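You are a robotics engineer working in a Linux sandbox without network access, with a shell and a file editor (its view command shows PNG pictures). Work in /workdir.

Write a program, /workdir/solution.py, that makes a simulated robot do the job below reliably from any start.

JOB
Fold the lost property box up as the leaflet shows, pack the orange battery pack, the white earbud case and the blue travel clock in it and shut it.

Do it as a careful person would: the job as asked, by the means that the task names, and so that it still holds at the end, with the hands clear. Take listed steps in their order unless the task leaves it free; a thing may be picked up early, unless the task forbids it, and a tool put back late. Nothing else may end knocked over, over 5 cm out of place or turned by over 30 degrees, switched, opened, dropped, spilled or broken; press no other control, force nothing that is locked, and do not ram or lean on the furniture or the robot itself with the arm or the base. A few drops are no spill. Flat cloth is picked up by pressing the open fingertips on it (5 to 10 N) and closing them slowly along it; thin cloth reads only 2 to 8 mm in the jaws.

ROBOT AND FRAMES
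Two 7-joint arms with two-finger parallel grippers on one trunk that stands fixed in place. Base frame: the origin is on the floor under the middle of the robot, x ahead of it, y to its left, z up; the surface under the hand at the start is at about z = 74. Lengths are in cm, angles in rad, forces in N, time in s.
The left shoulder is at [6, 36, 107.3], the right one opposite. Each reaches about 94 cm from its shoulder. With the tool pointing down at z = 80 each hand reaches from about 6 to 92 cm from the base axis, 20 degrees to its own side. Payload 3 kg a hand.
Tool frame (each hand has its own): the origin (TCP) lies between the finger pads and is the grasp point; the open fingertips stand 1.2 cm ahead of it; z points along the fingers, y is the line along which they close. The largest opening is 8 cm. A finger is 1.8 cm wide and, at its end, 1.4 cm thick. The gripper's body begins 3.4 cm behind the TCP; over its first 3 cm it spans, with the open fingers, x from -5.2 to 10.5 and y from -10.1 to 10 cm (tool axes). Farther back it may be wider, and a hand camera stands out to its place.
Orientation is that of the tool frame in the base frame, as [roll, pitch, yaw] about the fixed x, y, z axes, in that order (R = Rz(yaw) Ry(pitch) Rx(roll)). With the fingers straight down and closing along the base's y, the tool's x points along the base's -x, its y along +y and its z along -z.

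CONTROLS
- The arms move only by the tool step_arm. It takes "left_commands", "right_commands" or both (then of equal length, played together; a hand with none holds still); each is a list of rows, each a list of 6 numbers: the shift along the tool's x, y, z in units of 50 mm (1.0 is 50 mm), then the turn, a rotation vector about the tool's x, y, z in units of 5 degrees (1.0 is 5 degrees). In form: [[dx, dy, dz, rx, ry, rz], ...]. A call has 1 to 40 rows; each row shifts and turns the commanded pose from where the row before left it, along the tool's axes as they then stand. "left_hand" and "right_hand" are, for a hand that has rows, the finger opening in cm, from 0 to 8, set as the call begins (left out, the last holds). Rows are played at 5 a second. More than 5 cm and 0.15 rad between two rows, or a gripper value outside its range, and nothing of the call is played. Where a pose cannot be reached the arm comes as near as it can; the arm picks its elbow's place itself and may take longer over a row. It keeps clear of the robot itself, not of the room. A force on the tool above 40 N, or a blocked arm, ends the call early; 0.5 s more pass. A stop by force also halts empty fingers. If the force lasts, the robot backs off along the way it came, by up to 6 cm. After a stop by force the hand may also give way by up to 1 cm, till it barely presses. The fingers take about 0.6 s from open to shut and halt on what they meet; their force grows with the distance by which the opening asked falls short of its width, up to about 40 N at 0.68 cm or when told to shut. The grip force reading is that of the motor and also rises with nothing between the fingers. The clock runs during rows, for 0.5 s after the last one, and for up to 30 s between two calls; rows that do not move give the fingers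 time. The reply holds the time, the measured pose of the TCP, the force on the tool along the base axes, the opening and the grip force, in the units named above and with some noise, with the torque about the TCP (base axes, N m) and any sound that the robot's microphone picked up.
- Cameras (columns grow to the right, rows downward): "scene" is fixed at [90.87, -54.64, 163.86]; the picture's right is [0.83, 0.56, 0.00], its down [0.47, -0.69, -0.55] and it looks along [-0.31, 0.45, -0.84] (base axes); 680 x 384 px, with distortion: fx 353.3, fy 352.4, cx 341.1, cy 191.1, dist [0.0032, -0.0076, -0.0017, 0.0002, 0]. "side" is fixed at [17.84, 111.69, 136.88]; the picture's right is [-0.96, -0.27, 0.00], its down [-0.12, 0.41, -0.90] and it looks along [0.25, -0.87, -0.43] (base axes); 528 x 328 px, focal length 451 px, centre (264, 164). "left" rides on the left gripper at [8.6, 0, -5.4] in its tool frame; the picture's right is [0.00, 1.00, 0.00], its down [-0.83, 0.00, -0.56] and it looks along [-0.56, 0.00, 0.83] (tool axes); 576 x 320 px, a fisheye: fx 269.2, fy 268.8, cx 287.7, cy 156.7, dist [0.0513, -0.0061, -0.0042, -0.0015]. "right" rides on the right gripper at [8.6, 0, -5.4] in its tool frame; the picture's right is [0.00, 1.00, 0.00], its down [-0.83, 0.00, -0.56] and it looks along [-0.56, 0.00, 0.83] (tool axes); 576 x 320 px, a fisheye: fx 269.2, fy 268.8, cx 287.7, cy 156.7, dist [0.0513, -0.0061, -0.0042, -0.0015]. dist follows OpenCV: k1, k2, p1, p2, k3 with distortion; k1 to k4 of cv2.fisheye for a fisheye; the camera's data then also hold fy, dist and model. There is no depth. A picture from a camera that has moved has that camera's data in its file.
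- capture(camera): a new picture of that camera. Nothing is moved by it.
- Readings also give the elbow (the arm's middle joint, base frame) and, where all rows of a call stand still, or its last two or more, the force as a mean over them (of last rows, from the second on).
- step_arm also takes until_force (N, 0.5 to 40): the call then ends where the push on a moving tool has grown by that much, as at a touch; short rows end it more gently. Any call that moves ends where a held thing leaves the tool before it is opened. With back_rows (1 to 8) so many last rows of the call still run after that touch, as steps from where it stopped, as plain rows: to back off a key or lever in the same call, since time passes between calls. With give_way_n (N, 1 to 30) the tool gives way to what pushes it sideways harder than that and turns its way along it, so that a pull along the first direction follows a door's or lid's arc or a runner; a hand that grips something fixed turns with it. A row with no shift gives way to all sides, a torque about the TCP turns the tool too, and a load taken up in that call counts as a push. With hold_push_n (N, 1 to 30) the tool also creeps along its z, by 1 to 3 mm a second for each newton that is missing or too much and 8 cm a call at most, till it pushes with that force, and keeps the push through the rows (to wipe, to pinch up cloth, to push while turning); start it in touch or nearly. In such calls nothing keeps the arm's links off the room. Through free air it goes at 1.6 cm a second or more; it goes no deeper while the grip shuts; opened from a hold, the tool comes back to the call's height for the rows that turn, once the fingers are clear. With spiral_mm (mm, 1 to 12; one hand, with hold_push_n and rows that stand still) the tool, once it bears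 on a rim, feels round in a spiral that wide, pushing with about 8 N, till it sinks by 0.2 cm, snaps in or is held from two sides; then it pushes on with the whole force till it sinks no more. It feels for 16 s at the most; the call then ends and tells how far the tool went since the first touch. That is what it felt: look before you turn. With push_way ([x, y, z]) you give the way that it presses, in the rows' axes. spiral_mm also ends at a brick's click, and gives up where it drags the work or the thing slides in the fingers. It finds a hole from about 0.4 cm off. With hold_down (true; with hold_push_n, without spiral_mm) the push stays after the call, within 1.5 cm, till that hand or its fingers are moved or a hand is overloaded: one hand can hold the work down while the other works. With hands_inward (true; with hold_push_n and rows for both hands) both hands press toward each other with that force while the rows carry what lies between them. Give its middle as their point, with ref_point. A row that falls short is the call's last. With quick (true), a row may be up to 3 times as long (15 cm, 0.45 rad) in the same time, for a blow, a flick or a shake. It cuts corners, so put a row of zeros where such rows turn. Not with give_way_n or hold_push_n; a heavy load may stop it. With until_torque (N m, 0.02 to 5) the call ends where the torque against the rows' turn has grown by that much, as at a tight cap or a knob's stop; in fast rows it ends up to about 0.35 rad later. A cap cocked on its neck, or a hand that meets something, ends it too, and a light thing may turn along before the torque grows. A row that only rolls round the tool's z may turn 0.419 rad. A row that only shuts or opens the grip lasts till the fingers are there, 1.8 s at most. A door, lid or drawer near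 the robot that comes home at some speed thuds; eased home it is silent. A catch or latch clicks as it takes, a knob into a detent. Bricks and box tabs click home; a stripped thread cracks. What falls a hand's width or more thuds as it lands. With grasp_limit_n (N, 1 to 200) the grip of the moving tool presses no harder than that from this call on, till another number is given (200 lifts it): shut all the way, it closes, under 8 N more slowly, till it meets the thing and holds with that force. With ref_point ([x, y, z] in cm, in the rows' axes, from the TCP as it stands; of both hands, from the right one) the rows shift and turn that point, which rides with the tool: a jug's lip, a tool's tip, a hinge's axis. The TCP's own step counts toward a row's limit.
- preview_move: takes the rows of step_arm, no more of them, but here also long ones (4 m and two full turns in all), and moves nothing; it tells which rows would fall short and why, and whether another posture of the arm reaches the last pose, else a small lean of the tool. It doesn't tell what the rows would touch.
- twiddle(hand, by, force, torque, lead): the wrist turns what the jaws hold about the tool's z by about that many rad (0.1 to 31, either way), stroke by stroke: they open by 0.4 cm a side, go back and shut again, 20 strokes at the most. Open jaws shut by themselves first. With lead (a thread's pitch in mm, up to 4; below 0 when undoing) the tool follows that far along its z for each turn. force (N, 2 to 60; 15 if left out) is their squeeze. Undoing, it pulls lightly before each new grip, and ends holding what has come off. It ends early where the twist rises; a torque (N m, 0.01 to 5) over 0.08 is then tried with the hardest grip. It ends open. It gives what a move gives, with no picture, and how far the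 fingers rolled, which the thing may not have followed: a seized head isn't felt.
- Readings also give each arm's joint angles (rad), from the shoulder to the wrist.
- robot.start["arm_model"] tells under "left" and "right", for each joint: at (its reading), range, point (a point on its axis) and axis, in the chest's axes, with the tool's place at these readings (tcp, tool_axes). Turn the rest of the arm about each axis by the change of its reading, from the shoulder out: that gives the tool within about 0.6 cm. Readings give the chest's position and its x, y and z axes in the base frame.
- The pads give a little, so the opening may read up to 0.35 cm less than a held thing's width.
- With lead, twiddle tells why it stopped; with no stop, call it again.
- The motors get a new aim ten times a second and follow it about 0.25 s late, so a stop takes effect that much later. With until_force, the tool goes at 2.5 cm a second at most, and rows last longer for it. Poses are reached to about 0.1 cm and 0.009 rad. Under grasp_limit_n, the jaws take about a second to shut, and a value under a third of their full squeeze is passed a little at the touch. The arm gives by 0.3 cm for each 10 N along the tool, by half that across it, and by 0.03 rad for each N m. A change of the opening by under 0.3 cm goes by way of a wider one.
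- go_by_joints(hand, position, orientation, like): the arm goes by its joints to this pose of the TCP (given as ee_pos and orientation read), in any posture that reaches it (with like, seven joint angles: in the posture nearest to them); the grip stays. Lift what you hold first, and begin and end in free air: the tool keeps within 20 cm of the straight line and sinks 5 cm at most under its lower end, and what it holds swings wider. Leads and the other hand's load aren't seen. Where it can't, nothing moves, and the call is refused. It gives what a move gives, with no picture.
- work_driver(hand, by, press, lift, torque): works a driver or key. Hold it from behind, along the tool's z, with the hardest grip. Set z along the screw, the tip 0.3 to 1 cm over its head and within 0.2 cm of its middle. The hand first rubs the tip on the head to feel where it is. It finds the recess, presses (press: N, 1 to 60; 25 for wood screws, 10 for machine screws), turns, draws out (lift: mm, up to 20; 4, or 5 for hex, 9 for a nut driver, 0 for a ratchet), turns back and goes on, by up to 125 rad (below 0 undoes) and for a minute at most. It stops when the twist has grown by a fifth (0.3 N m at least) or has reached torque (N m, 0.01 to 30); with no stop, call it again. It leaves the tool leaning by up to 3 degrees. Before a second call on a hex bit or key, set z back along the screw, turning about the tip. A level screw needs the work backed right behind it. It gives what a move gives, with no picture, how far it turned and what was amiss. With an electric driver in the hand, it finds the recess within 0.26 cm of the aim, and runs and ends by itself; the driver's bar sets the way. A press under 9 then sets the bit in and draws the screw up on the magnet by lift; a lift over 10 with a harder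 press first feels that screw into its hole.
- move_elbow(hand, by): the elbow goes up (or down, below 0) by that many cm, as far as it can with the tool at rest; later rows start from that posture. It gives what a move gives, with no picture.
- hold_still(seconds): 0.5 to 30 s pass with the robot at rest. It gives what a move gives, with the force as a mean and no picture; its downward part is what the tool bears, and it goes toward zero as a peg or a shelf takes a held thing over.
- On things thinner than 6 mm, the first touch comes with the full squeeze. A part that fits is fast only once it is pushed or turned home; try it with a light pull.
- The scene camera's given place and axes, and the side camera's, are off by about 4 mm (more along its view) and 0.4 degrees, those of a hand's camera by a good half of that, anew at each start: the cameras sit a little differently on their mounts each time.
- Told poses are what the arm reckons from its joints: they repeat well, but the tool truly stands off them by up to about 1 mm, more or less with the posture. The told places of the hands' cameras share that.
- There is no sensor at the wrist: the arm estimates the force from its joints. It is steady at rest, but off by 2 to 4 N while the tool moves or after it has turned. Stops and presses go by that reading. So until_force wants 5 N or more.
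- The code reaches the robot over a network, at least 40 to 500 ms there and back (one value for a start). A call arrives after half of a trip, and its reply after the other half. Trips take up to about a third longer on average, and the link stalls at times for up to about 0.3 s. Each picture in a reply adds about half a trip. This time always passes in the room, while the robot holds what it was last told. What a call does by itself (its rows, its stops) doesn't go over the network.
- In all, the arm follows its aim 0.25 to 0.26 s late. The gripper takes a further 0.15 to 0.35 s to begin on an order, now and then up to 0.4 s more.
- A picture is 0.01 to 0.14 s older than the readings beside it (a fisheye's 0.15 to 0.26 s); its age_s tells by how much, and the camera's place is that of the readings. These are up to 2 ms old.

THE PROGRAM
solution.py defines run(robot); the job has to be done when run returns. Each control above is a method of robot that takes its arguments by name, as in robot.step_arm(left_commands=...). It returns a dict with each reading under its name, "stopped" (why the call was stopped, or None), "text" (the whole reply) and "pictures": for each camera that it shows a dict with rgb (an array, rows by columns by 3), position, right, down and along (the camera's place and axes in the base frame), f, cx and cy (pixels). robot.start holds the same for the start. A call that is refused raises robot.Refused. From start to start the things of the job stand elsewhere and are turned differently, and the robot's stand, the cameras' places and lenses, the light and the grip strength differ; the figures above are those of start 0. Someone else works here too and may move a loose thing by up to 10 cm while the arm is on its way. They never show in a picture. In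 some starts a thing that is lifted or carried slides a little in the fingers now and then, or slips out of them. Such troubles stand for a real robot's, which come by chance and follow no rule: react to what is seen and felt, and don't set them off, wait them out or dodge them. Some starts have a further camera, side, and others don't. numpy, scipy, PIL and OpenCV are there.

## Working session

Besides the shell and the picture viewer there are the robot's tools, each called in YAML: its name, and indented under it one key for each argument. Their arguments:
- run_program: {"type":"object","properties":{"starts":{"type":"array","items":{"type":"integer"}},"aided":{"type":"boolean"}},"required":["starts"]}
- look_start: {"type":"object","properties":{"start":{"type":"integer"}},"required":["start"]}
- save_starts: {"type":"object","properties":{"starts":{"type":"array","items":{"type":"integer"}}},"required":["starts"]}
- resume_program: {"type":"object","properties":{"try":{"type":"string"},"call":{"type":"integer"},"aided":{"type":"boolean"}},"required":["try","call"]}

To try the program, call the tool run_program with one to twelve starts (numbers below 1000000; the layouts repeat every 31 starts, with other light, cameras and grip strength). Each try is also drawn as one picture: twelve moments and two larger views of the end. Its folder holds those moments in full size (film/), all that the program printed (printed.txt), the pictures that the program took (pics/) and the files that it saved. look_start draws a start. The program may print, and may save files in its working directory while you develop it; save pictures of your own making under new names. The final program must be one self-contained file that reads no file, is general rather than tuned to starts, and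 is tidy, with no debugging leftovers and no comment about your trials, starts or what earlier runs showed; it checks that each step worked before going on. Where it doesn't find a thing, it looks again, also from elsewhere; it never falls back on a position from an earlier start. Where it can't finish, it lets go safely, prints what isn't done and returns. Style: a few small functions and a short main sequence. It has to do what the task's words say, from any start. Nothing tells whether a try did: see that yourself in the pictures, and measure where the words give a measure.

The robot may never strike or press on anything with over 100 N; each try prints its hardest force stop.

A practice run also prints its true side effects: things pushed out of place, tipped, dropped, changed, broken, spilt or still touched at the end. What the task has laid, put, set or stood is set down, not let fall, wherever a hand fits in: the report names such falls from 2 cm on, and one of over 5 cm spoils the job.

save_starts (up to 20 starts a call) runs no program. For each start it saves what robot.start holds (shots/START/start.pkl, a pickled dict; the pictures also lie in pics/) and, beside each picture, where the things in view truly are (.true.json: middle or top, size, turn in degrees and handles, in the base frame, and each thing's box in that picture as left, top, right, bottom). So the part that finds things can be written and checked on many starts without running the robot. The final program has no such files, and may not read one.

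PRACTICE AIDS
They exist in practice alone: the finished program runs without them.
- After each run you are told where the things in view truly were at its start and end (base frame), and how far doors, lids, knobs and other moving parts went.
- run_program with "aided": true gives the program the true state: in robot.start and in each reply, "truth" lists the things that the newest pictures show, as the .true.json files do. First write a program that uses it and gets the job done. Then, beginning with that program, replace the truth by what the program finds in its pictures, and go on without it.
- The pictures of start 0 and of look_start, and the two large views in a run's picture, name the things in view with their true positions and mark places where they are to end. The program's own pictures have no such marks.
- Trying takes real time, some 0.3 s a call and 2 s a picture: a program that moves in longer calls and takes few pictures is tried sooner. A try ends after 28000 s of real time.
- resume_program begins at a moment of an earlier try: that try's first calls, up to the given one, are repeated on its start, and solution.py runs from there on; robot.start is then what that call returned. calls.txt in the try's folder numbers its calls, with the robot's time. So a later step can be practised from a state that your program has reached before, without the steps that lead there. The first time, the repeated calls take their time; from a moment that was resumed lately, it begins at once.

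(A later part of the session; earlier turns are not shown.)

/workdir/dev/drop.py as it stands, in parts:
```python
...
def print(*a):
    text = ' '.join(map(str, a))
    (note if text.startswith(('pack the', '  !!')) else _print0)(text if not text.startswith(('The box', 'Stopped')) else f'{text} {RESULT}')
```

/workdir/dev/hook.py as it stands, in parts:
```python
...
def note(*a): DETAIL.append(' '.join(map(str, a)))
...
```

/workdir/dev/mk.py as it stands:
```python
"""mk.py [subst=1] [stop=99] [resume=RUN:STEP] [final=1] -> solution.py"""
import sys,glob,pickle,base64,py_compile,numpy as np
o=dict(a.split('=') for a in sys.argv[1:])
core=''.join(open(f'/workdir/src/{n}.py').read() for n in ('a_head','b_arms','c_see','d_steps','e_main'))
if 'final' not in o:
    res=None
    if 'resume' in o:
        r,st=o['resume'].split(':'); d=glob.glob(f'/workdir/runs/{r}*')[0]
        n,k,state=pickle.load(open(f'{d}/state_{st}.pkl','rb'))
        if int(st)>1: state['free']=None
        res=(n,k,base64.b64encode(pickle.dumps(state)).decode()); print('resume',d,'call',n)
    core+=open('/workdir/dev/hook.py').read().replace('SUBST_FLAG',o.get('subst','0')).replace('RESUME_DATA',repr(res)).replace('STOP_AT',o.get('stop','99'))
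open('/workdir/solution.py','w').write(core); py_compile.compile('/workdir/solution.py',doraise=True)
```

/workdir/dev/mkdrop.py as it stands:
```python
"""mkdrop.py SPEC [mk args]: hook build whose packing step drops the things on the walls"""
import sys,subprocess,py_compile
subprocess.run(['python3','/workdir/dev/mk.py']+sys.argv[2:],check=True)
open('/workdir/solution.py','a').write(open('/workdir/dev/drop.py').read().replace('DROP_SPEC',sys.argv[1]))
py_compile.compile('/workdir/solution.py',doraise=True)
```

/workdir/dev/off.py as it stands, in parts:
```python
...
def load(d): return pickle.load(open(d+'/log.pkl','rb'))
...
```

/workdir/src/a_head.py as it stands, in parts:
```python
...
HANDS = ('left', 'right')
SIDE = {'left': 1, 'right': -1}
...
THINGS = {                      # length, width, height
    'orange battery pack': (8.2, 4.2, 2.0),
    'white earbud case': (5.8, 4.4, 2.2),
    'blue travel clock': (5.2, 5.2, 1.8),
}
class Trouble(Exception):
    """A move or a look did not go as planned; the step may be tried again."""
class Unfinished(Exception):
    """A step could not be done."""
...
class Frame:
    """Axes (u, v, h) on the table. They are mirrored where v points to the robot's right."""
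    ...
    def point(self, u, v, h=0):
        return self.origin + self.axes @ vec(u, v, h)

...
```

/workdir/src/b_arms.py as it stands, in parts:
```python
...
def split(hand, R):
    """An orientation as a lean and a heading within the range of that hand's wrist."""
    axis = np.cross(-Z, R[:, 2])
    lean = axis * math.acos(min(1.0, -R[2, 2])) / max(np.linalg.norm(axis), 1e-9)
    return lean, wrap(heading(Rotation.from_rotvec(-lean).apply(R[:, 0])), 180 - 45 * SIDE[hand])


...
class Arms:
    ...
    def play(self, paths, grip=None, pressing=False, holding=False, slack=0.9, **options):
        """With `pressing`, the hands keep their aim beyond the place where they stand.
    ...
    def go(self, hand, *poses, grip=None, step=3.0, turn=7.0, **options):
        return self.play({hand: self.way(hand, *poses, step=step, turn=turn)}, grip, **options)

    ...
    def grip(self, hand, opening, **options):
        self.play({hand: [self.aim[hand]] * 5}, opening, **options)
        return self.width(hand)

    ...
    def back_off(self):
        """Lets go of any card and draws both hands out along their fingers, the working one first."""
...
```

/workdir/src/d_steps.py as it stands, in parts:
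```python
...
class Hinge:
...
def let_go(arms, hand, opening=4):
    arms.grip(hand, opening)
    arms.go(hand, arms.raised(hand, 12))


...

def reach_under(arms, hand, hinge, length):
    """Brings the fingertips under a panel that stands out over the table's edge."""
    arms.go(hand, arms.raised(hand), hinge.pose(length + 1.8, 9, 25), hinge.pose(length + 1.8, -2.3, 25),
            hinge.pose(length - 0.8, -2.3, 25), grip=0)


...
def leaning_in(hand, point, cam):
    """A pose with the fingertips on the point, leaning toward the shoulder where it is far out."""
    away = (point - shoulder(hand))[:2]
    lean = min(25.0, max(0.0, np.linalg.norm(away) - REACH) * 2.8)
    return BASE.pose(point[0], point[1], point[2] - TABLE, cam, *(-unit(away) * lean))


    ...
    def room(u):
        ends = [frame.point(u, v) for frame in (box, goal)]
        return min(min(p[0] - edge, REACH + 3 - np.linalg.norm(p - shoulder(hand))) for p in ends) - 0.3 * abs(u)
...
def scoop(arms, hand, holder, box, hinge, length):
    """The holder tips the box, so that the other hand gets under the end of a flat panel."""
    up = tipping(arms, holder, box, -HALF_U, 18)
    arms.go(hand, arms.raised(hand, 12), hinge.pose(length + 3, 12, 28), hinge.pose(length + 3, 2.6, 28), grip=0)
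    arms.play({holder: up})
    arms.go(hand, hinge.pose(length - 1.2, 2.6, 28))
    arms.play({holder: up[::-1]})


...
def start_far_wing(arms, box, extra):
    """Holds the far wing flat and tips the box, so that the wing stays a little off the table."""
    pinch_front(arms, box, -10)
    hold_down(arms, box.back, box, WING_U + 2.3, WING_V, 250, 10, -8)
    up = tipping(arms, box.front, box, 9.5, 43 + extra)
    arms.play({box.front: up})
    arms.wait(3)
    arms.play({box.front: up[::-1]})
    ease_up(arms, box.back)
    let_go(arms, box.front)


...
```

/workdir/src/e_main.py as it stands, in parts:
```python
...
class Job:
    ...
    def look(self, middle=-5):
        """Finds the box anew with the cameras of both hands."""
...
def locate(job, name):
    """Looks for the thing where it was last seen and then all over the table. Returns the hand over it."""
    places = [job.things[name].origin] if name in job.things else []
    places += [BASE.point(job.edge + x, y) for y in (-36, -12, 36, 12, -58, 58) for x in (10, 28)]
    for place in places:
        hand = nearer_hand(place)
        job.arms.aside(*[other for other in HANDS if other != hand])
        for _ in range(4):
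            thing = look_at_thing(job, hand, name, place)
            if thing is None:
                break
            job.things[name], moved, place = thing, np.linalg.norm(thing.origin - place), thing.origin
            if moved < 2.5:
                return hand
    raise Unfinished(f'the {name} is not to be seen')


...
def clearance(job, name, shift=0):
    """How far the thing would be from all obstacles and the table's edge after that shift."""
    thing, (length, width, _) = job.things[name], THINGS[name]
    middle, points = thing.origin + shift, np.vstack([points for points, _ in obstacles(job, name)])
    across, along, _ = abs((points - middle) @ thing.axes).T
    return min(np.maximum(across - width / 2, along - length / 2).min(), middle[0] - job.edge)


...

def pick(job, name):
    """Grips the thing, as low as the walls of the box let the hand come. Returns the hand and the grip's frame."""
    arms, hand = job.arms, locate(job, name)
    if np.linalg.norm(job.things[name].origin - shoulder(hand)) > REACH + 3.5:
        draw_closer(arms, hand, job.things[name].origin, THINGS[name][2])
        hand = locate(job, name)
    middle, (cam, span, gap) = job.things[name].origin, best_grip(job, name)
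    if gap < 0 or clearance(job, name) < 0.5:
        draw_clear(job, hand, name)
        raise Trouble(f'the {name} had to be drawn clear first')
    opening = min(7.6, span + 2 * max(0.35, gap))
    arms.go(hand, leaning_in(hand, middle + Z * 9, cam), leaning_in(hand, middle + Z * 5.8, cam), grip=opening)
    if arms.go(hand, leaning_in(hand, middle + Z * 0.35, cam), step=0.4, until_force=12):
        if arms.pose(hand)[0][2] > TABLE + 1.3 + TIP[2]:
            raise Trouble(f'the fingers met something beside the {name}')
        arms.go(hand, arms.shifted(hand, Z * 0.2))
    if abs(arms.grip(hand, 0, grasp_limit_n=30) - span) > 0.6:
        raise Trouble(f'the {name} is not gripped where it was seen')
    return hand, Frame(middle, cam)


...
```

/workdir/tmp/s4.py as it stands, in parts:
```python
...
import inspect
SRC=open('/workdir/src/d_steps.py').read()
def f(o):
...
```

```bash
cd /workdir
for s in 156 136 127 142 150; do echo "== $s"; awk '/DROP/{f=1} f' runs/064_start$s/detail.txt | grep -v "packed: seen\|achieve\|/look\|box=\|^   *[a-z ]*: [0-9]" | sed 's/pack the [a-z]* [a-z]* [a-z]*: //; s/the orange battery pack/it/; s/the white earbud case/it/' | grep -v "drawn clear" | cut -c1-110 | head -24; done
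```

```text
== 156
DROP orang at (4.2,-8.0) call 439 -> [ 0.2 -8.   3.1] yaw=88
[448] orang at [61.8  -6.29],180 err=[ 0.7  -0.19],2
    drag: misfit 1.6 clear -1.3 gap 1.6 from [ 0.2 -8.   3.1] yaw=88
      to [ -0.1 -10.3   3.1] yaw=75 box moved [ 0.1 -0.1  0. ]
[469] orang at [61.53 -8.67],164 err=[ 0.63 -0.17],-1
    drag: misfit 1.7 clear 0.5 gap 1.6 from [ -0.1 -10.3   3.1] yaw=75
      to [  0.5 -10.8   1.2] yaw=77 box moved [ 1.7 -2.7  0. ]
[494] orang at [ 63.31 -11.75],165 err=[ 0.11 -0.05],-2
  OK in 3 tries: [-0.4 -5.   1.2] yaw=-89
[531] orang at [60.92 -3.06],180 err=[ 0.12 -0.06],-1
DROP orang at (2.6,7.9) call 548 -> [3.  5.7 2.3] yaw=-87
[557] orang at [64.55  8.43],180 err=[0.45 0.73],-3
    drag: misfit 2.6 clear -0.6 gap -3.4 from [3.  5.7 2.3] yaw=-87
      to [2.  1.8 2.3] yaw=-88 box moved [0. 0. 0.]
[582] orang at [63.75  3.93],180 err=[0.65 0.13],-2
it is not gripped where it was seen
[602] orang at [63.75  4.03],0 err=[0.65 0.03],0
it is not gripped where it was seen
[623] orang at [63.75  4.13],180 err=[0.65 0.03],0
it is not gripped where it was seen
[643] orang at [63.75  3.93],180 err=[ 0.65 -0.07],0
it is not gripped where it was seen
[663] orang at [63.75  3.93],180 err=[0.55 0.03],0
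it is not gripped where it was seen
== 136
DROP orang at (3.4,-11.4) call 379 -> [  3.3 -11.5   1.2] yaw=-88
[384] orang at [58.94  9.76],180 err=[0.04 0.16],-2
    drag: misfit 0.2 clear 1.3 gap -1.4 from [  3.3 -11.5   1.2] yaw=-88
      to [  0.6 -14.3   1.2] yaw=-88 box moved [0. 0. 0.]
[409] orang at [56.14 12.56],180 err=[-0.06  0.16],-2
  OK in 2 tries: [-0.2 -4.9  1.2] yaw=-88
[429] orang at [55.5   3.02],3 err=[0.1  0.02],1
DROP orang at (0.6,-29.5) call 446 -> [  0.19 -28.2    2.3 ] yaw=89
[451] orang at [56.01 27.27],180 err=[0.61 0.67],0
    drag: misfit 1.6 clear 0.4 gap -2.3 from [  0.19 -28.2    2.3 ] yaw=89
      to [ -0.88 -24.32   2.3 ] yaw=89 box moved [0. 0. 0.]
[476] orang at [54.91 22.77],180 err=[0.51 0.07],0
it is not gripped where it was seen
[496] orang at [55.01 22.97],180 err=[0.61 0.17],0
it is not gripped where it was seen
[516] orang at [54.91 23.07],180 err=[ 0.51 -0.03],0
it is not gripped where it was seen
[536] orang at [55.01 23.27],180 err=[0.61 0.07],0
it is not gripped where it was seen
[556] orang at [54.91 23.27],180 err=[ 0.51 -0.03],0
it is not gripped where it was seen
[576] orang at [55.01 23.27],180 err=[ 0.61 -0.03],0
it is not gripped where it was seen
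[596] orang at [54.91 23.37],0 err=[0.51 0.17],0
== 127
DROP orang at (4.3,-33.9) call 406 -> [  4.7 -33.8   1. ] yaw=-88
[411] orang at [ 50.64 -31.92],180 err=[-0.06 -0.02],-2
    drag: misfit 0.8 clear 0.1 gap -2.7 from [  4.7 -33.8   1. ] yaw=-88
      to [  8.2 -35.7   1. ] yaw=-88 box moved [0. 0. 0.]
[436] orang at [ 54.14 -33.99],180 err=[-0.06 -0.19],-2
    drag: misfit 0.4 clear 1.7 gap -0.5 from [  8.2 -35.7   1. ] yaw=-88
      to [ 11.9 -36.6   1. ] yaw=-88 box moved [0. 0. 0.]
[461] orang at [ 57.94 -34.99],180 err=[ 0.04 -0.29],-2
  OK in 3 tries: [-0.  -5.   1.2] yaw=-89
[481] orang at [46.18 -3.26],180 err=[ 0.18 -0.16],-1
DROP orang at (0.1,-8.1) call 498 -> [-0.  -8.1  5.2] yaw=-83
[503] orang at [47.35 -6.42],7 err=[ 1.25 -0.22],0
    drag: misfit 2.9 clear -1.6 gap 1.6 from [-0.  -8.1  5.2] yaw=-83
      to [ 0.9 -4.8  3. ] yaw=-83 box moved [ 0.1 -0.   0. ]
[528] orang at [47.89 -3.24],9 err=[ 0.79 -0.34],2
  OK in 2 tries: [-1.3 -4.8  1.2] yaw=88
[561] orang at [44.38 -3.14],180 err=[-0.02 -0.24],2
DROP orang at (1.4,9.6) call 578 -> [ 2.8 14.4  1. ] yaw=-84
[587] orang at [48.64 16.32],6 err=[0.04 0.02],-0
  OK in 1 tries: [ 0.2 -5.2  1.2] yaw=-90
[607] white at [ 47.55 -40.11],180 err=[-0.15 -0.11],-1
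DROP white at (5.5,-8.6) call 624 -> [  3.8 -14.2   1.3] yaw=55
[633] white at [ 49.53 -12.49],145 err=[ 0.03 -0.19],0
  OK in 1 tries: [4.6 1.9 1.3] yaw=-90
== 142
DROP orang at (2.3,-8.4) call 373 -> [ 1.3 -8.4  3.4] yaw=-87
[378] orang at [67.83 -6.43],180 err=[0.93 0.17],-3
    drag: misfit 1.6 clear -2.0 gap 1.6 from [ 1.3 -8.4  3.4] yaw=-87
      to [ -0.  -10.4   1.2] yaw=80 box moved [ 0.6 -0.   0. ]
[403] orang at [66.28 -8.6 ],170 err=[0.08 0.  ],-0
    drag: misfit 0.7 clear 0.0 gap 1.6 from [ -0.  -10.4   1.2] yaw=80
      to [  0.6 -11.1   1.2] yaw=81 box moved [ 2.1 -2.   0. ]
[428] orang at [ 69.06 -11.32],172 err=[ 0.16 -0.02],1
  OK in 3 tries: [-0.49 -4.99  1.2 ] yaw=89
[465] orang at [65.15 -3.02],180 err=[ 0.15 -0.02],0
DROP orang at (1.4,-33.4) call 482 -> [  0.22 -38.71   1.  ] yaw=64
[491] orang at [ 66.37 -36.69],153 err=[-0.03  0.01],-2
  OK in 1 tries: [-0.09 -4.9   1.2 ] yaw=-90
[511] orang at [65.62 -2.86],180 err=[0.12 0.04],-1
DROP orang at (3.8,6.2) call 528 -> [3.69 5.14 2.3 ] yaw=83
[533] orang at [69.93  7.21],176 err=[0.83 0.01],2
    drag: misfit 2.6 clear 0.6 gap -2.0 from [3.69 5.14 2.3 ] yaw=83
      to [0.84 2.39 2.3 ] yaw=83 box moved [0. 0. 0.]
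[558] orang at [66.92  4.5 ],173 err=[0.62 0.1 ],-1
it is not gripped where it was seen
[578] orang at [66.93  4.64],173 err=[0.53 0.04],-0
it is not gripped where it was seen
[598] orang at [67.04  4.76],173 err=[0.54 0.06],-0
it is not gripped where it was seen
== 150
```

```bash
cd /workdir; python3 - <<'E'
p='src/e_main.py'; s=open(p).read()
s=s.replace('''def pick(job, name):
''','''def tip_over(job, hand, name, cam):
    """Lets go of a thing that stands on its narrow side and pushes it flat, toward the side with more room."""
    arms, frame = job.arms, Frame(job.things[name].origin, cam)
    side = max((-1, 1), key=lambda side: clearance(job, name, frame.axes[:, 0] * side * 3))
    above, *push = [leaning_in(hand, frame.point(u * side, 0, h), cam) for u, h in ((-3, 8), (-3, 3.3), (1, 3.3), (1, 10))]
    let_go(arms, hand)
    arms.go(hand, above, grip=0)
    arms.go(hand, *push, step=1)


def pick(job, name):
''')
s=s.replace("""    if abs(arms.grip(hand, 0, grasp_limit_n=30) - span) > 0.6:
        raise""","""    width = arms.grip(hand, 0, grasp_limit_n=30)
    if abs(width - THINGS[name][2]) < 0.5:
        tip_over(job, hand, name, cam)
        raise Trouble(f'the {name} had to be laid flat first')
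    if abs(width - span) > 0.6:
        raise""")
open(p,'w').write(s)
p='dev/drop.py'; s=open(p).read()
s=s.replace("""            for _ in range(4):
                try:
                    hand, held = pick(job, name); break
                except Trouble as e:
                    note('  (rig)', e); arms.back_off(); job.look(0)
            else: raise Unfinished('rig pick')
""","""            for _ in range(4):
                try:
                    hand, held = pick(job, name); break
                except Trouble as e:
                    note('  (rig)', e); arms.back_off(); job.look(0)
            else: raise Unfinished('rig pick')
            while job.box.point(u, v)[1] * SIDE[hand] < -15:
                u, v = rng.uniform(-1, 6), rng.uniform(*rng.choice([(-11.5, -4.5), (5, 11.5)]))
""")
open(p,'w').write(s)
E
cat > tmp/t31.py <<'E'
exec(open('/workdir/dev/off.py').read())
for d in sorted(glob.glob('runs/064*')):
    L,S=load(d); out=[]
    for n,tag,name,args,r in L:
        if 'raise_back_wall' in tag and ('scoop' in tag or 'pinch' in tag) and 'left_ee_pos' in r:
            h=max(HANDS,key=lambda h:r[h+'_grasp_force']); T={x['name']:x for x in r.get('truth') or []}
            if r[h+'_grasp_force']>10: out.append(f"{n}:w{r[h+'_gripper_width']} g{r[h+'_grasp_force']:.0f} z{T.get('lost property box',{}).get('centre',[0,0,0])[2]}")
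    print(d[5:],*out,sep=' | ')
E
python3 tmp/t31.py
```

```text
064_start127 | 280:w0.65 g34 z74.1 | 281:w0.65 g33 z74.1 | 282:w0.65 g33 z77.1 | 283:w0.65 g33 z77.1 | 284:w0.63 g33 z74.1
064_start136 | 254:w0.65 g31 z74.1 | 255:w0.65 g31 z74.1 | 256:w0.65 g31 z77.0 | 257:w0.65 g31 z77.0 | 258:w0.65 g31 z74.1
064_start142 | 249:w0.62 g40 z74.1 | 250:w0.62 g40 z74.1 | 251:w0.62 g40 z77.0 | 252:w0.62 g40 z77.0 | 253:w0.62 g40 z74.2
064_start150 | 269:w0.63 g40 z74.1 | 270:w0.63 g40 z74.1 | 271:w0.63 g40 z77.0 | 272:w0.63 g40 z77.0 | 273:w0.63 g40 z74.1
064_start156 | 283:w0.65 g33 z74.1 | 284:w0.65 g32 z74.1 | 285:w0.55 g32 z74.3 | 286:w0.55 g32 z74.3 | 287:w0.55 g32 z74.1 | 315:w0.65 g32 z74.1 | 316:w0.65 g32 z74.1 | 317:w0.65 g32 z77.1 | 318:w0.65 g32 z77.1 | 319:w0.63 g32 z74.1
```

```bash
cd /workdir; cat > tmp/t32.py <<'E'
exec(open('/workdir/dev/off.py').read())
import collections
res=collections.defaultdict(list)
for d in sorted(glob.glob('runs/04[6-9]*')+glob.glob('runs/05[0-2]*')+glob.glob('runs/064*')):
    try: L,S=load(d)
    except Exception: continue
    prev=None
    for n,tag,name,args,r in L:
        if name=='step_arm' and (tag.endswith('scoop') or tag.endswith('start_far_wing')) and prev:
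            h=[h for h in HANDS if h+'_commands' in args][0]
            if r[h+'_grasp_force']>15 and h+'_hand' not in args:
                res[tag.split('/')[-2]+'/'+tag.split('/')[-1]].append((round(r[h+'_gripper_width']-prev[h+'_gripper_width'],2), round(float(np.linalg.norm(r[h+'_wrist_force'])))))
        if 'left_ee_pos' in r: prev=r
for k,v in res.items(): print(k,len(v),sorted(collections.Counter(x[0] for x in v).items()),'Fmax',sorted(x[1] for x in v)[-4:])
E
python3 tmp/t32.py; python3 dev/mkdrop.py 3
```

```text
raise_front_wall/scoop 62 [(-0.04, 2), (-0.02, 1), (-0.01, 2), (0.0, 50), (0.01, 1), (0.02, 4), (0.03, 1), (0.04, 1)] Fmax [9, 10, 11, 11]
raise_back_wall/scoop 66 [(-0.1, 1), (-0.02, 4), (0.0, 61)] Fmax [6, 7, 7, 8]
fold/start_far_wing 42 [(-0.04, 1), (0.0, 38), (0.02, 2), (0.04, 1)] Fmax [7, 7, 7, 8]
```

```bash
cd /workdir; python3 - <<'E'
p='src/d_steps.py'; s=open(p).read()
s=s.replace('''def reach_under(''','''def tip_back(arms, hand, up):
    arms.play({hand: up[::-1]}, until_force=20)
    if np.linalg.norm(arms.aim[hand][0] - up[0][0]) > 0.6:
        raise Trouble('the wall has slipped in the fingers')


def reach_under(''',1)
s=s.replace("    arms.play({holder: up[::-1]})\n","    tip_back(arms, holder, up)\n")
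s=s.replace("    arms.play({box.front: up[::-1]})\n","    tip_back(arms, box.front, up)\n")
open(p,'w').write(s)
E
grep -n "tip_back" src/d_steps.py; python3 dev/mkdrop.py 3
cat > dev/dropsum.sh <<'E'
for d in /workdir/runs/$1*; do echo "== $(basename $d)"; grep -h "^DROP\|  OK in\|Stopped" $d/detail.txt | sed 's/ call [0-9]*//; s/ yaw=[-0-9]*//; s/  */ /g; s/^DROP //' | awk '/^ OK/{printf " =>%s\n",$3; next}{printf "%s",$0}' ; echo; done
E
```

```text
63:def tip_back(arms, hand, up):
193:    tip_back(arms, holder, up)
277:    tip_back(arms, box.front, up)
```

run_program:
  starts: [156,136,127,142,150]
  aided: true

```text
start 156: the program ran to its end; ended at 1357 s after 734 calls; force stops 0; side effects: lost bank was dropped, not set down; orange battery pack was let fall 6 cm into its place; white earbud case was let fall 4 cm into its place; picture: runs/065_start156/film.png
truly, at the start (base frame, cm): lost property box middle [68.5, 1.4, 74.1], turned 172.0 degrees; orange battery pack middle [60.3, -35.3, 75.1], turned 73.0 degrees; lost property box inside top [68.5, 1.3, 74.2], turned 172.0 degrees; white earbud case middle [75.1, -40.8, 75.1], turned 144.0 degrees; blue travel clock middle [61.1, 40.8, 74.9], turned 138.0 degrees; lost property box right lid wing middle [54.2, -19.0, 74.1], turned to 0.0 degrees (shut 90.0, open 0.0); lost property box lid flap middle [64.0, -30.4, 74.1], turned to -0.0 degrees (shut 90.0, open 0.0); lost property box lid middle [65.5, -20.2, 74.1], turned to -0.0 degrees (shut 90.0, open 0.0); lost property box right back ear middle [54.9, -7.8, 74.1], turned to 0.0 degrees (shut 90.0, open 0.0); lost property box right front ear middle [58.0, 14.1, 74.1], turned to 0.0 degrees (shut 90.0, open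 0.0); lost property box right side middle [56.4, 3.1, 74.1], turned to 0.0 degrees (shut 90.0, open 0.0); lost property box back wall middle [67.0, -9.6, 74.1], turned to -0.0 degrees (shut 90.0, open 0.0); lost property box left lid wing middle [76.6, -22.1, 74.1], turned to 0.0 degrees (shut 90.0, open 0.0); lost property box front wall middle [70.1, 12.4, 74.1], turned to -0.0 degrees (shut 90.0, open 0.0); lost property box wall top middle [70.5, 15.2, 74.1], turned to -0.0 degrees (shut 90.0, open 0.0); lost property box inner wall middle [70.9, 17.9, 74.1], turned to -0.0 degrees (shut 90.0, open 0.0)
truly, at the end (base frame, cm): lost property box middle [61.1, 1.9, 74.1], turned -180.0 degrees; orange battery pack middle [60.8, -3.1, 75.2], turned -1.0 degrees; lost property box inside top [61.1, 1.8, 74.2], turned -180.0 degrees; white earbud case middle [61.9, -9.3, 76.4], turned 75.0 degrees; blue travel clock middle [61.1, 40.8, 74.9], turned 138.0 degrees; lost property box lid flap middle [61.1, -28.7, 76.2], turned to 68.7 degrees (shut 90.0, open 0.0); lost property box right lid wing middle [51.9, -20.2, 76.2], turned to 92.2 degrees (shut 90.0, open 0.0); lost property box lid middle [61.1, -19.8, 74.1], turned to -0.0 degrees (shut 90.0, open 0.0); lost property box left lid wing middle [70.2, -20.2, 76.2], turned to 94.0 degrees (shut 90.0, open 0.0); masking tape middle [107.0, 45.0, 75.2], turned -90.0 degrees
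truly, parts that move: lost property box right lid wing turns from 90 (shut) to 0 (open) degrees: 0 at the start, 0 to 157.4 on the way, 92.2 at the end; lost property box lid flap turns from 90 (shut) to 0 (open) degrees: -0 at the start, -0.1 to 120.2 on the way, 68.7 at the end; lost property box lid turns from 90 (shut) to 0 (open) degrees: -0 at the start, -2.3 to 11.9 on the way, -0 at the end; lost property box right back ear turns from 90 (shut) to 0 (open) degrees: 0 at the start, -49 to 158.2 on the way, 89.7 at the end; lost property box right front ear turns from 90 (shut) to 0 (open) degrees: 0 at the start, -43.2 to 142.1 on the way, 89.6 at the end; lost property box right side turns from 90 (shut) to 0 (open) degrees: 0 at the start, 0 to 155.1 on the way, 89.4 at the end; lost property box back wall turns from 90 (shut) to 0 (open) degrees: -0 at the start, -0.1 to 82 on the way, 0 at the end; lost property box left lid wing turns from 90 (shut) to 0 (open) degrees: 0 at the start, -0.1 to 160.5 on the way, 94 at the end
DROP white at (5.7,-8.6) call 647 -> [  0.8 -11.2   2.4] yaw=-15 FAILED
Stopped: the white earbud case is not to be seen. Not done: packing, shutting the lid. [2, 2, 2, 1]

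start 136: the program ran to its end; ended at 1479 s after 799 calls; force stops 0; side effects: lost buds was dropped, not set down; white earbud case was let fall 6 cm into its place; picture: runs/065_start136/film.png
truly, at the start (base frame, cm): lost property box middle [60.2, 5.1, 74.1], turned 10.0 degrees; orange battery pack middle [58.3, -29.6, 75.0], turned -75.0 degrees; lost property box inside top [60.2, 5.2, 74.2], turned 10.0 degrees; white earbud case middle [80.3, -44.8, 75.1], turned -130.0 degrees; blue travel clock middle [66.7, 45.9, 74.9], turned -138.0 degrees; lost property box left back ear middle [46.3, 13.9, 74.1], turned to 0.0 degrees (shut 90.0, open 0.0); lost property box back wall middle [58.3, 16.0, 74.1], turned to -0.0 degrees (shut 90.0, open 0.0); lost property box left lid wing middle [45.3, 25.0, 74.1], turned to 0.0 degrees (shut 90.0, open 0.0); lost property box lid middle [56.5, 26.5, 74.1], turned to 0.0 degrees (shut 90.0, open 0.0); lost property box inner wall middle [63.0, -11.4, 74.1], turned to -0.0 degrees (shut 90.0, open 0.0); lost property box left side middle [48.1, 3.0, 74.1], turned to 0.0 degrees (shut 90.0, open 0.0); lost property box lid flap middle [54.8, 36.7, 74.1], turned to 0.0 degrees (shut 90.0, open 0.0); lost property box right lid wing middle [67.6, 28.8, 74.1], turned to 0.0 degrees (shut 90.0, open 0.0); lost property box wall top middle [62.5, -8.7, 74.1], turned to -0.0 degrees (shut 90.0, open 0.0); lost property box right back ear middle [70.3, 17.9, 74.1], turned to 0.0 degrees (shut 90.0, open 0.0); lost property box front wall middle [62.0, -5.9, 74.1], turned to -0.0 degrees (shut 90.0, open 0.0)
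truly, at the end (base frame, cm): lost property box middle [55.9, -2.1, 74.1], turned 0.0 degrees; orange battery pack middle [55.8, 3.4, 75.2], turned 2.0 degrees; lost property box inside top [55.9, -2.0, 74.2], turned 0.0 degrees; white earbud case middle [55.9, 8.8, 75.3], turned -178.0 degrees; blue travel clock middle [66.7, 45.9, 74.9], turned -138.0 degrees; masking tape middle [102.0, 50.0, 75.2], turned -90.0 degrees; lost property box lid flap middle [55.7, 28.5, 76.9], turned to 68.0 degrees (shut 90.0, open 0.0); lost property box wall top middle [56.0, -10.3, 79.3], turned to 85.5 degrees (shut 90.0, open 0.0); lost property box left front ear middle [49.3, -10.4, 76.7], turned to 89.6 degrees (shut 90.0, open 0.0); lost property box front wall middle [56.0, -10.6, 76.7], turned to 89.5 degrees (shut 90.0, open 0.0); lost property box right lid wing middle [64.9, 20.0, 76.5], turned to 94.5 degrees (shut 90.0, open 0.0); lost property box inner wall middle [56.0, -10.0, 76.8], turned to 93.7 degrees (shut 90.0, open 0.0)
truly, parts that move: lost property box left back ear turns from 90 (shut) to 0 (open) degrees: 0 at the start, -53.4 to 158.5 on the way, 91.6 at the end; lost property box back wall turns from 90 (shut) to 0 (open) degrees: -0 at the start, -1.6 to 77.8 on the way, 0 at the end; lost property box left lid wing turns from 90 (shut) to 0 (open) degrees: 0 at the start, 0 to 157.5 on the way, 92 at the end; lost property box lid turns from 90 (shut) to 0 (open) degrees: 0 at the start, -0.5 to 17.3 on the way, 2.7 at the end; lost property box inner wall turns from 90 (shut) to 0 (open) degrees: -0 at the start, -0 to 108.1 on the way, 93.7 at the end; lost property box left side turns from 90 (shut) to 0 (open) degrees: 0 at the start,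 0 to 156.1 on the way, 89.1 at the end; lost property box lid flap turns from 90 (shut) to 0 (open) degrees: 0 at the start, -1 to 119.2 on the way, 68 at the end; lost property box right lid wing turns from 90 (shut) to 0 (open) degrees: 0 at the start, -0.1 to 162.6 on the way, 94.5 at the end
DROP white at (0.3,-10.7) call 728 -> [  0.  -10.9   1.3] yaw=-88 FAILED
Stopped: the white earbud case is not to be seen. Not done: packing, shutting the lid. [3, 1, 3, 3]

start 127: the program ran to its end; ended at 1544 s after 803 calls; force stops 1, the hardest at 40 N; side effects: lost bank was dropped, not set down; picture: runs/065_start127/film.png
truly, at the start (base frame, cm): lost property box middle [58.8, 19.8, 74.1], turned -174.0 degrees; orange battery pack middle [68.2, -28.0, 75.0], turned 176.0 degrees; lost property box inside top [58.8, 19.7, 74.2], turned -174.0 degrees; white earbud case middle [47.7, -23.9, 75.1], turned 11.0 degrees; blue travel clock middle [64.1, 47.9, 74.9], turned -63.0 degrees; lost property box lid flap middle [62.4, -12.0, 74.1], turned to 0.0 degrees (shut 90.0, open 0.0); lost property box inner wall middle [57.0, 36.4, 74.1], turned to -0.0 degrees (shut 90.0, open 0.0); lost property box right lid wing middle [50.0, -3.4, 74.1], turned to 0.0 degrees (shut 90.0, open 0.0); lost property box wall top middle [57.3, 33.6, 74.1], turned to -0.0 degrees (shut 90.0, open 0.0); lost property box front wall middle [57.6, 30.8, 74.1], turned to -0.0 degrees (shut 90.0, open 0.0); lost property box lid middle [61.2, -1.8, 74.1], turned to 0.0 degrees (shut 90.0, open 0.0); lost property box left front ear middle [69.7, 32.2, 74.1], turned to -0.0 degrees (shut 90.0, open 0.0); lost property box right front ear middle [45.5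, 29.6, 74.1], turned to -0.0 degrees (shut 90.0, open 0.0); lost property box right back ear middle [47.9, 7.6, 74.1], turned to 0.0 degrees (shut 90.0, open 0.0); lost property box left side middle [71.0, 21.2, 74.1], turned to 0.0 degrees (shut 90.0, open 0.0); lost property box right side middle [46.7, 18.5, 74.1], turned to 0.0 degrees (shut 90.0, open 0.0)
truly, at the end (base frame, cm): lost property box middle [46.1, 1.9, 74.1], turned -180.0 degrees; orange battery pack middle [45.9, 0.8, 76.3], turned 176.0 degrees; lost property box inside top [46.1, 1.8, 74.2], turned -180.0 degrees; white earbud case middle [47.8, -39.9, 75.1], turned 0.0 degrees; blue travel clock middle [64.1, 47.9, 74.9], turned -63.0 degrees; lost property box wall top middle [46.1, 10.2, 79.3], turned to 87.1 degrees (shut 90.0, open 0.0); lost property box front wall middle [46.1, 10.4, 76.7], turned to 89.5 degrees (shut 90.0, open 0.0); lost property box inner wall middle [46.1, 9.9, 76.8], turned to 92.1 degrees (shut 90.0, open 0.0); lost property box left lid wing middle [55.3, -20.2, 76.3], turned to 92.9 degrees (shut 90.0, open 0.0); lost property box left front ear middle [52.7, 10.2, 76.7], turned to 89.6 degrees (shut 90.0, open 0.0); lost property box left back ear middle [52.9, -6.2, 76.7], turned to 92.6 degrees (shut 90.0, open 0.0); lost property box right front ear middle [39.4, 10.2, 76.7], turned to 89.6 degrees (shut 90.0, open 0.0); lost property box lid middle [46.1, -19.8, 74.3], turned to -2.3 degrees (shut 90.0, open 0.0); lost property box right back ear middle [39.3, -6.3, 76.7], turned to 90.6 degrees (shut 90.0, open 0.0); lost property box back wall middle [46.1, -9.1, 74.2], turned to 2.1 degrees (shut 90.0, open 0.0); lost property box right lid wing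 middle [37.0, -20.2, 76.3], turned to 92.3 degrees (shut 90.0, open 0.0)
truly, parts that move: lost property box lid flap turns from 90 (shut) to 0 (open) degrees: 0 at the start, -0.6 to 120.4 on the way, 66.5 at the end; lost property box inner wall turns from 90 (shut) to 0 (open) degrees: -0 at the start, -0 to 106.7 on the way, 92.1 at the end; lost property box right lid wing turns from 90 (shut) to 0 (open) degrees: 0 at the start, 0 to 158.6 on the way, 92.3 at the end; lost property box wall top turns from 90 (shut) to 0 (open) degrees: -0 at the start, -0.1 to 99.6 on the way, 87.1 at the end; lost property box front wall turns from 90 (shut) to 0 (open) degrees: -0 at the start, -0 to 90.6 on the way, 89.5 at the end; lost property box lid turns from 90 (shut) to 0 (open) degrees: 0 at the start, -2.3 to 11.8 on the way, -2.3 at the end; lost property box left front ear turns from 90 (shut) to 0 (open) degrees: -0 at the start, -43.3 to 141.4 on the way, 89.6 at the end; lost property box right front ear turns from 90 (shut) to 0 (open) degrees: -0 at the start, -55.3 to 143.1 on the way, 89.6 at the end
DROP orang at (0.3,7.4) call 576 -> [0.2 5.8 2.3] yaw=82 FAILED
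Stopped: could not pack the orange battery pack. Not done: packing, shutting the lid. [2, 3]

start 142: the program ran to its end; ended at 1339 s after 662 calls; force stops 0; side effects: none; picture: runs/065_start142/film.png
truly, at the start (base frame, cm): lost property box middle [70.9, 0.7, 74.1], turned -169.0 degrees; orange battery pack middle [64.1, -36.9, 75.0], turned 108.0 degrees; lost property box inside top [70.9, 0.6, 74.2], turned -169.0 degrees; white earbud case middle [83.7, -44.3, 75.1], turned 118.0 degrees; blue travel clock middle [69.9, 36.9, 74.9], turned -164.0 degrees; lost property box right lid wing middle [64.2, -23.2, 74.1], turned to 0.0 degrees (shut 90.0, open 0.0); lost property box right back ear middle [61.1, -12.5, 74.1], turned to 0.0 degrees (shut 90.0, open 0.0); lost property box right front ear middle [56.7, 9.2, 74.1], turned to -0.0 degrees (shut 90.0, open 0.0); lost property box right side middle [58.9, -1.7, 74.1], turned to 0.0 degrees (shut 90.0, open 0.0); lost property box lid middle [75.2, -20.6, 74.1], turned to 0.0 degrees (shut 90.0, open 0.0); lost property box back wall middle [73.1, -10.1, 74.1], turned to -0.0 degrees (shut 90.0, open 0.0); lost property box wall top middle [68.1, 14.3, 74.1], turned to -0.0 degrees (shut 90.0, open 0.0); lost property box inner wall middle [67.5, 17.1, 74.1], turned to -0.0 degrees (shut 90.0, open 0.0); lost property box front wall middle [68.7, 11.6, 74.1], turned to -0.0 degrees (shut 90.0, open 0.0); lost property box lid flap middle [77.2, -30.7, 74.1], turned to 0.0 degrees (shut 90.0, open 0.0); lost property box left front ear middle [80.6, 14.1, 74.1], turned to -0.0 degrees (shut 90.0, open 0.0)
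truly, at the end (base frame, cm): lost property box middle [65.4, 2.3, 74.1], turned 180.0 degrees; orange battery pack middle [65.2, 0.5, 76.3], turned -180.0 degrees; lost property box inside top [65.4, 2.2, 74.2], turned 180.0 degrees; white earbud case middle [83.7, -44.3, 75.1], turned 118.0 degrees; blue travel clock middle [69.9, 36.9, 74.9], turned -164.0 degrees; lost property box wall top middle [65.4, 10.6, 79.3], turned to 86.3 degrees (shut 90.0, open 0.0); lost property box left lid wing middle [74.5, -19.7, 76.7], turned to 93.3 degrees (shut 90.0, open 0.0); lost property box front wall middle [65.4, 10.8, 76.7], turned to 89.5 degrees (shut 90.0, open 0.0); lost property box inner wall middle [65.4, 10.3, 76.8], turned to 92.9 degrees (shut 90.0, open 0.0); lost property box left back ear middle [72.2, -5.9, 76.7], turned to 90.7 degrees (shut 90.0, open 0.0); lost property box left front ear middle [72.1, 10.6, 76.7], turned to 89.6 degrees (shut 90.0, open 0.0); lost property box lid middle [65.3, -19.4, 74.6], turned to 2.3 degrees (shut 90.0, open 0.0); lost property box right lid wing middle [56.2, -19.7, 76.7], turned to 92.5 degrees (shut 90.0, open 0.0); lost property box right back ear middle [58.5, -5.9, 76.7], turned to 88.8 degrees (shut 90.0, open 0.0); lost property box right front ear middle [58.7, 10.6, 76.7], turned to 89.6 degrees (shut 90.0, open 0.0); lost property box lid flap middle [65.3, -28.2, 77.1], turned to 68.2 degrees (shut 90.0, open 0.0)
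truly, parts that move: lost property box right lid wing turns from 90 (shut) to 0 (open) degrees: 0 at the start, 0 to 157.9 on the way, 92.5 at the end; lost property box right back ear turns from 90 (shut) to 0 (open) degrees: 0 at the start, -51.5 to 159 on the way, 88.8 at the end; lost property box right front ear turns from 90 (shut) to 0 (open) degrees: -0 at the start, -46.4 to 139.1 on the way, 89.6 at the end; lost property box right side turns from 90 (shut) to 0 (open) degrees: 0 at the start, 0 to 155.7 on the way, 89.7 at the end; lost property box lid turns from 90 (shut) to 0 (open) degrees: 0 at the start, -1 to 21.3 on the way, 2.3 at the end; lost property box back wall turns from 90 (shut) to 0 (open) degrees: -0 at the start, -0.8 to 74.5 on the way, 0.6 at the end; lost property box wall top turns from 90 (shut) to 0 (open) degrees: -0 at the start, -0.2 to 100.6 on the way, 86.3 at the end; lost property box inner wall turns from 90 (shut) to 0 (open) degrees: -0 at the start, -0.1 to 105.4 on the way, 92.9 at the end
DROP orang at (-0.8,7.6) call 438 -> [-0.1  5.9  2.3] yaw=-87 FAILED
Stopped: could not pack the orange battery pack. Not done: packing, shutting the lid. []

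start 150: the program ran to its end; ended at 1558 s after 686 calls; force stops 0; side effects: none; picture: runs/065_start150/film.png
truly, at the start (base frame, cm): lost property box middle [65.4, -13.2, 74.1], turned 22.0 degrees; orange battery pack middle [85.8, -37.2, 75.0], turned -130.0 degrees; lost property box inside top [65.4, -13.1, 74.2], turned 22.0 degrees; white earbud case middle [81.8, -48.7, 75.1], turned -31.0 degrees; blue travel clock middle [51.5, 25.2, 74.9], turned 57.0 degrees; lost property box left lid wing middle [46.5, 2.9, 74.1], turned to 0.0 degrees (shut 90.0, open 0.0); lost property box lid middle [57.1, 6.9, 74.1], turned to 0.0 degrees (shut 90.0, open 0.0); lost property box lid flap middle [53.2, 16.4, 74.1], turned to 0.0 degrees (shut 90.0, open 0.0); lost property box left back ear middle [50.0, -7.7, 74.1], turned to 0.0 degrees (shut 90.0, open 0.0); lost property box back wall middle [61.2, -3.0, 74.1], turned to -0.0 degrees (shut 90.0, open 0.0); lost property box right lid wing middle [67.4, 11.6, 74.1], turned to 0.0 degrees (shut 90.0, open 0.0); lost property box left side middle [54.1, -17.9, 74.1], turned to 0.0 degrees (shut 90.0, open 0.0); lost property box right back ear middle [72.5, 1.6, 74.1], turned to 0.0 degrees (shut 90.0, open 0.0); lost property box right side middle [76.7, -8.5, 74.1], turned to 0.0 degrees (shut 90.0, open 0.0); lost property box left front ear middle [58.4, -28.2, 74.1], turned to -0.0 degrees (shut 90.0, open 0.0); lost property box front wall middle [69.6, -23.4, 74.1], turned to -0.0 degrees (shut 90.0, open 0.0)
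truly, at the end (base frame, cm): lost property box middle [55.9, -2.2, 74.1], turned 0.0 degrees; orange battery pack middle [55.2, -0.5, 76.3], turned -179.0 degrees; lost property box inside top [55.9, -2.1, 74.2], turned 0.0 degrees; white earbud case middle [81.8, -48.7, 75.1], turned -31.0 degrees; blue travel clock middle [51.5, 43.0, 74.9], turned 90.0 degrees; lost property box wall top middle [55.9, -10.5, 79.3], turned to 88.6 degrees (shut 90.0, open 0.0); lost property box right lid wing middle [65.0, 19.7, 76.8], turned to 94.5 degrees (shut 90.0, open 0.0); lost property box front wall middle [55.9, -10.7, 76.7], turned to 89.5 degrees (shut 90.0, open 0.0); lost property box inner wall middle [55.9, -10.2, 76.8], turned to 90.6 degrees (shut 90.0, open 0.0); lost property box right back ear middle [62.7, 6.4, 76.6], turned to 80.1 degrees (shut 90.0, open 0.0); lost property box right front ear middle [62.5, -10.5, 76.6], turned to 89.6 degrees (shut 90.0, open 0.0); lost property box lid middle [55.9, 19.5, 74.8], turned to 3.2 degrees (shut 90.0, open 0.0); lost property box left lid wing middle [46.8, 19.8, 76.8], turned to 92.1 degrees (shut 90.0, open 0.0); lost property box lid flap middle [56.0, 28.2, 77.4], turned to 68.5 degrees (shut 90.0, open 0.0); lost property box left front ear middle [49.2, -10.5, 76.7], turned to 89.6 degrees (shut 90.0, open 0.0); lost property box left back ear middle [49.1, 5.9, 76.7], turned to 91.1 degrees (shut 90.0, open 0.0)
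truly, parts that move: lost property box left lid wing turns from 90 (shut) to 0 (open) degrees: 0 at the start, 0 to 156.6 on the way, 92.1 at the end; lost property box lid turns from 90 (shut) to 0 (open) degrees: 0 at the start, -0.9 to 28.8 on the way, 3.2 at the end; lost property box lid flap turns from 90 (shut) to 0 (open) degrees: 0 at the start, -2.2 to 119.3 on the way, 68.5 at the end; lost property box left back ear turns from 90 (shut) to 0 (open) degrees: 0 at the start, -53.8 to 156.5 on the way, 91.1 at the end; lost property box back wall turns from 90 (shut) to 0 (open) degrees: -0 at the start, -1.3 to 68.6 on the way, 0.9 at the end; lost property box right lid wing turns from 90 (shut) to 0 (open) degrees: 0 at the start, -0.1 to 160.7 on the way, 94.5 at the end; lost property box left side turns from 90 (shut) to 0 (open) degrees: 0 at the start, 0 to 156.1 on the way, 89.7 at the end; lost property box right back ear turns from 90 (shut) to 0 (open) degrees: 0 at the start, -40.5 to 158.9 on the way, 80.1 at the end
fold the far side up: the left hand fell short by 0.9 cm
DROP orang at (0.4,6.7) call 462 -> [-0.3  5.7  2.3] yaw=-88 FAILED
Stopped: could not pack the orange battery pack. Not done: packing, shutting the lid. [2]
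```

```bash
cd /workdir; sh dev/dropsum.sh 065; for s in 142 127; do echo "== $s"; tac runs/065_start$s/detail.txt | awk '{print} /^DROP/{exit}' | tac | grep -v "packed: seen\|achieve\|/look\|box=\|^   *[a-z ]*: [0-9]" | sed 's/pack the [a-z]* [a-z]* [a-z]*: //; s/the orange battery pack/it/; s/the white earbud case/it/' | grep -v "drawn clear" | cut -c1-110 | head -16; done; for s in 156 136; do echo "== $s"; tac runs/065_start$s/detail.txt | awk '{print} /^DROP/{exit}' | tac | grep -v "packed: seen\|achieve\|/look\|box=" | cut -c1-110 | head -8; done
```

```text
== 065_start127
orang at (5.2,-32.7) -> [ 7.3 -35. 1. ] =>2
orang at (3.2,-34.4) -> [ 3.4 -34.4 1. ] =>3
orang at (0.3,7.4) -> [0.2 5.8 2.3]Stopped: could not pack the orange battery pack. Not done: packing, shutting the lid. [2, 3]
== 065_start136
orang at (6.0,5.6) -> [5.8 5.7 6.3] =>3
orang at (5.1,8.3) -> [ 6.1 14.8 1. ] =>1
orang at (3.0,-9.1) -> [ 2.3 -9.5 1.2] =>3
white at (5.3,5.4) -> [5.1 5.3 1.3] =>3
white at (0.3,-10.7) -> [ 0. -10.9 1.3]Stopped: the white earbud case is not to be seen. Not done: packing, shutting the lid. [3, 1, 3, 3]
== 065_start142
orang at (-0.8,7.6) -> [-0.1 5.9 2.3]Stopped: could not pack the orange battery pack. Not done: packing, shutting the lid. []
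== 065_start150
orang at (4.5,-7.5) -> [ 3.4 -6.5 1.2] =>2
orang at (0.4,6.7) -> [-0.3 5.7 2.3]Stopped: could not pack the orange battery pack. Not done: packing, shutting the lid. [2]
== 065_start156
orang at (0.4,-5.9) -> [ 0.6 -5.9 1.2] =>2
orang at (2.1,-5.4) -> [ 1.9 -5.4 1.2] =>2
orang at (2.1,-6.3) -> [ 2.5 -6. 1.2] =>2
white at (1.0,5.5) -> [0. 5.4 1.3] =>1
white at (5.7,-8.6) -> [ 0.8 -11.2 2.4]Stopped: the white earbud case is not to be seen. Not done: packing, shutting the lid. [2, 2, 2, 1]
== 142
DROP orang at (-0.8,7.6) call 438 -> [-0.1  5.9  2.3] yaw=-87
[443] orang at [66.01  8.05],180 err=[0.81 0.25],-3
    drag: misfit 2.1 clear -0.2 gap -3.0 from [-0.1  5.9  2.3] yaw=-87
      to [-0.   2.   2.3] yaw=-87 box moved [0. 0. 0.]
[468] orang at [65.81  3.91],3 err=[0.51 0.01],-0
it had to be laid flat first
[496] orang at [66.11  0.54],3 err=[ 0.61 -0.06],-0
it had to be laid flat first
[524] orang at [65.91  3.94],180 err=[0.51 0.04],-3
it had to be laid flat first
[552] orang at [65.81  0.54],180 err=[ 0.51 -0.06],0
it had to be laid flat first
[580] orang at [65.81  3.84],180 err=[0.51 0.04],0
it had to be laid flat first
[609] orang at [65.91  0.44],180 err=[ 0.71 -0.06],0
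it had to be laid flat first
== 127
DROP orang at (0.3,7.4) call 576 -> [0.2 5.8 2.3] yaw=82
[581] orang at [47.01  8.  ],172 err=[0.81 0.3 ],0
    drag: misfit 2.5 clear -0.7 gap -3.2 from [0.2 5.8 2.3] yaw=82
      to [0.4 1.8 2.3] yaw=82 box moved [0. 0. 0.]
[606] orang at [47.02  3.67],172 err=[ 0.62 -0.03],-0
it had to be laid flat first
[635] orang at [46.56  0.48],172 err=[ 0.66 -0.02],-0
it had to be laid flat first
[663] orang at [47.07  3.79],173 err=[ 0.67 -0.01],1
it had to be laid flat first
[692] orang at [46.6   0.71],173 err=[0.6  0.01],0
it had to be laid flat first
[721] orang at [46.84  4.03],175 err=[ 0.64 -0.07],0
it had to be laid flat first
[750] orang at [46.55  0.74],176 err=[ 0.55 -0.06],1
it had to be laid flat first
== 156
DROP white at (5.7,-8.6) call 647 -> [  0.8 -11.2   2.4] yaw=-15
Stopped: the white earbud case is not to be seen. Not done: packing, shutting the lid. [2, 2, 2, 1]
== 136
DROP white at (0.3,-10.7) call 728 -> [  0.  -10.9   1.3] yaw=-88
Stopped: the white earbud case is not to be seen. Not done: packing, shutting the lid. [3, 1, 3, 3]
```

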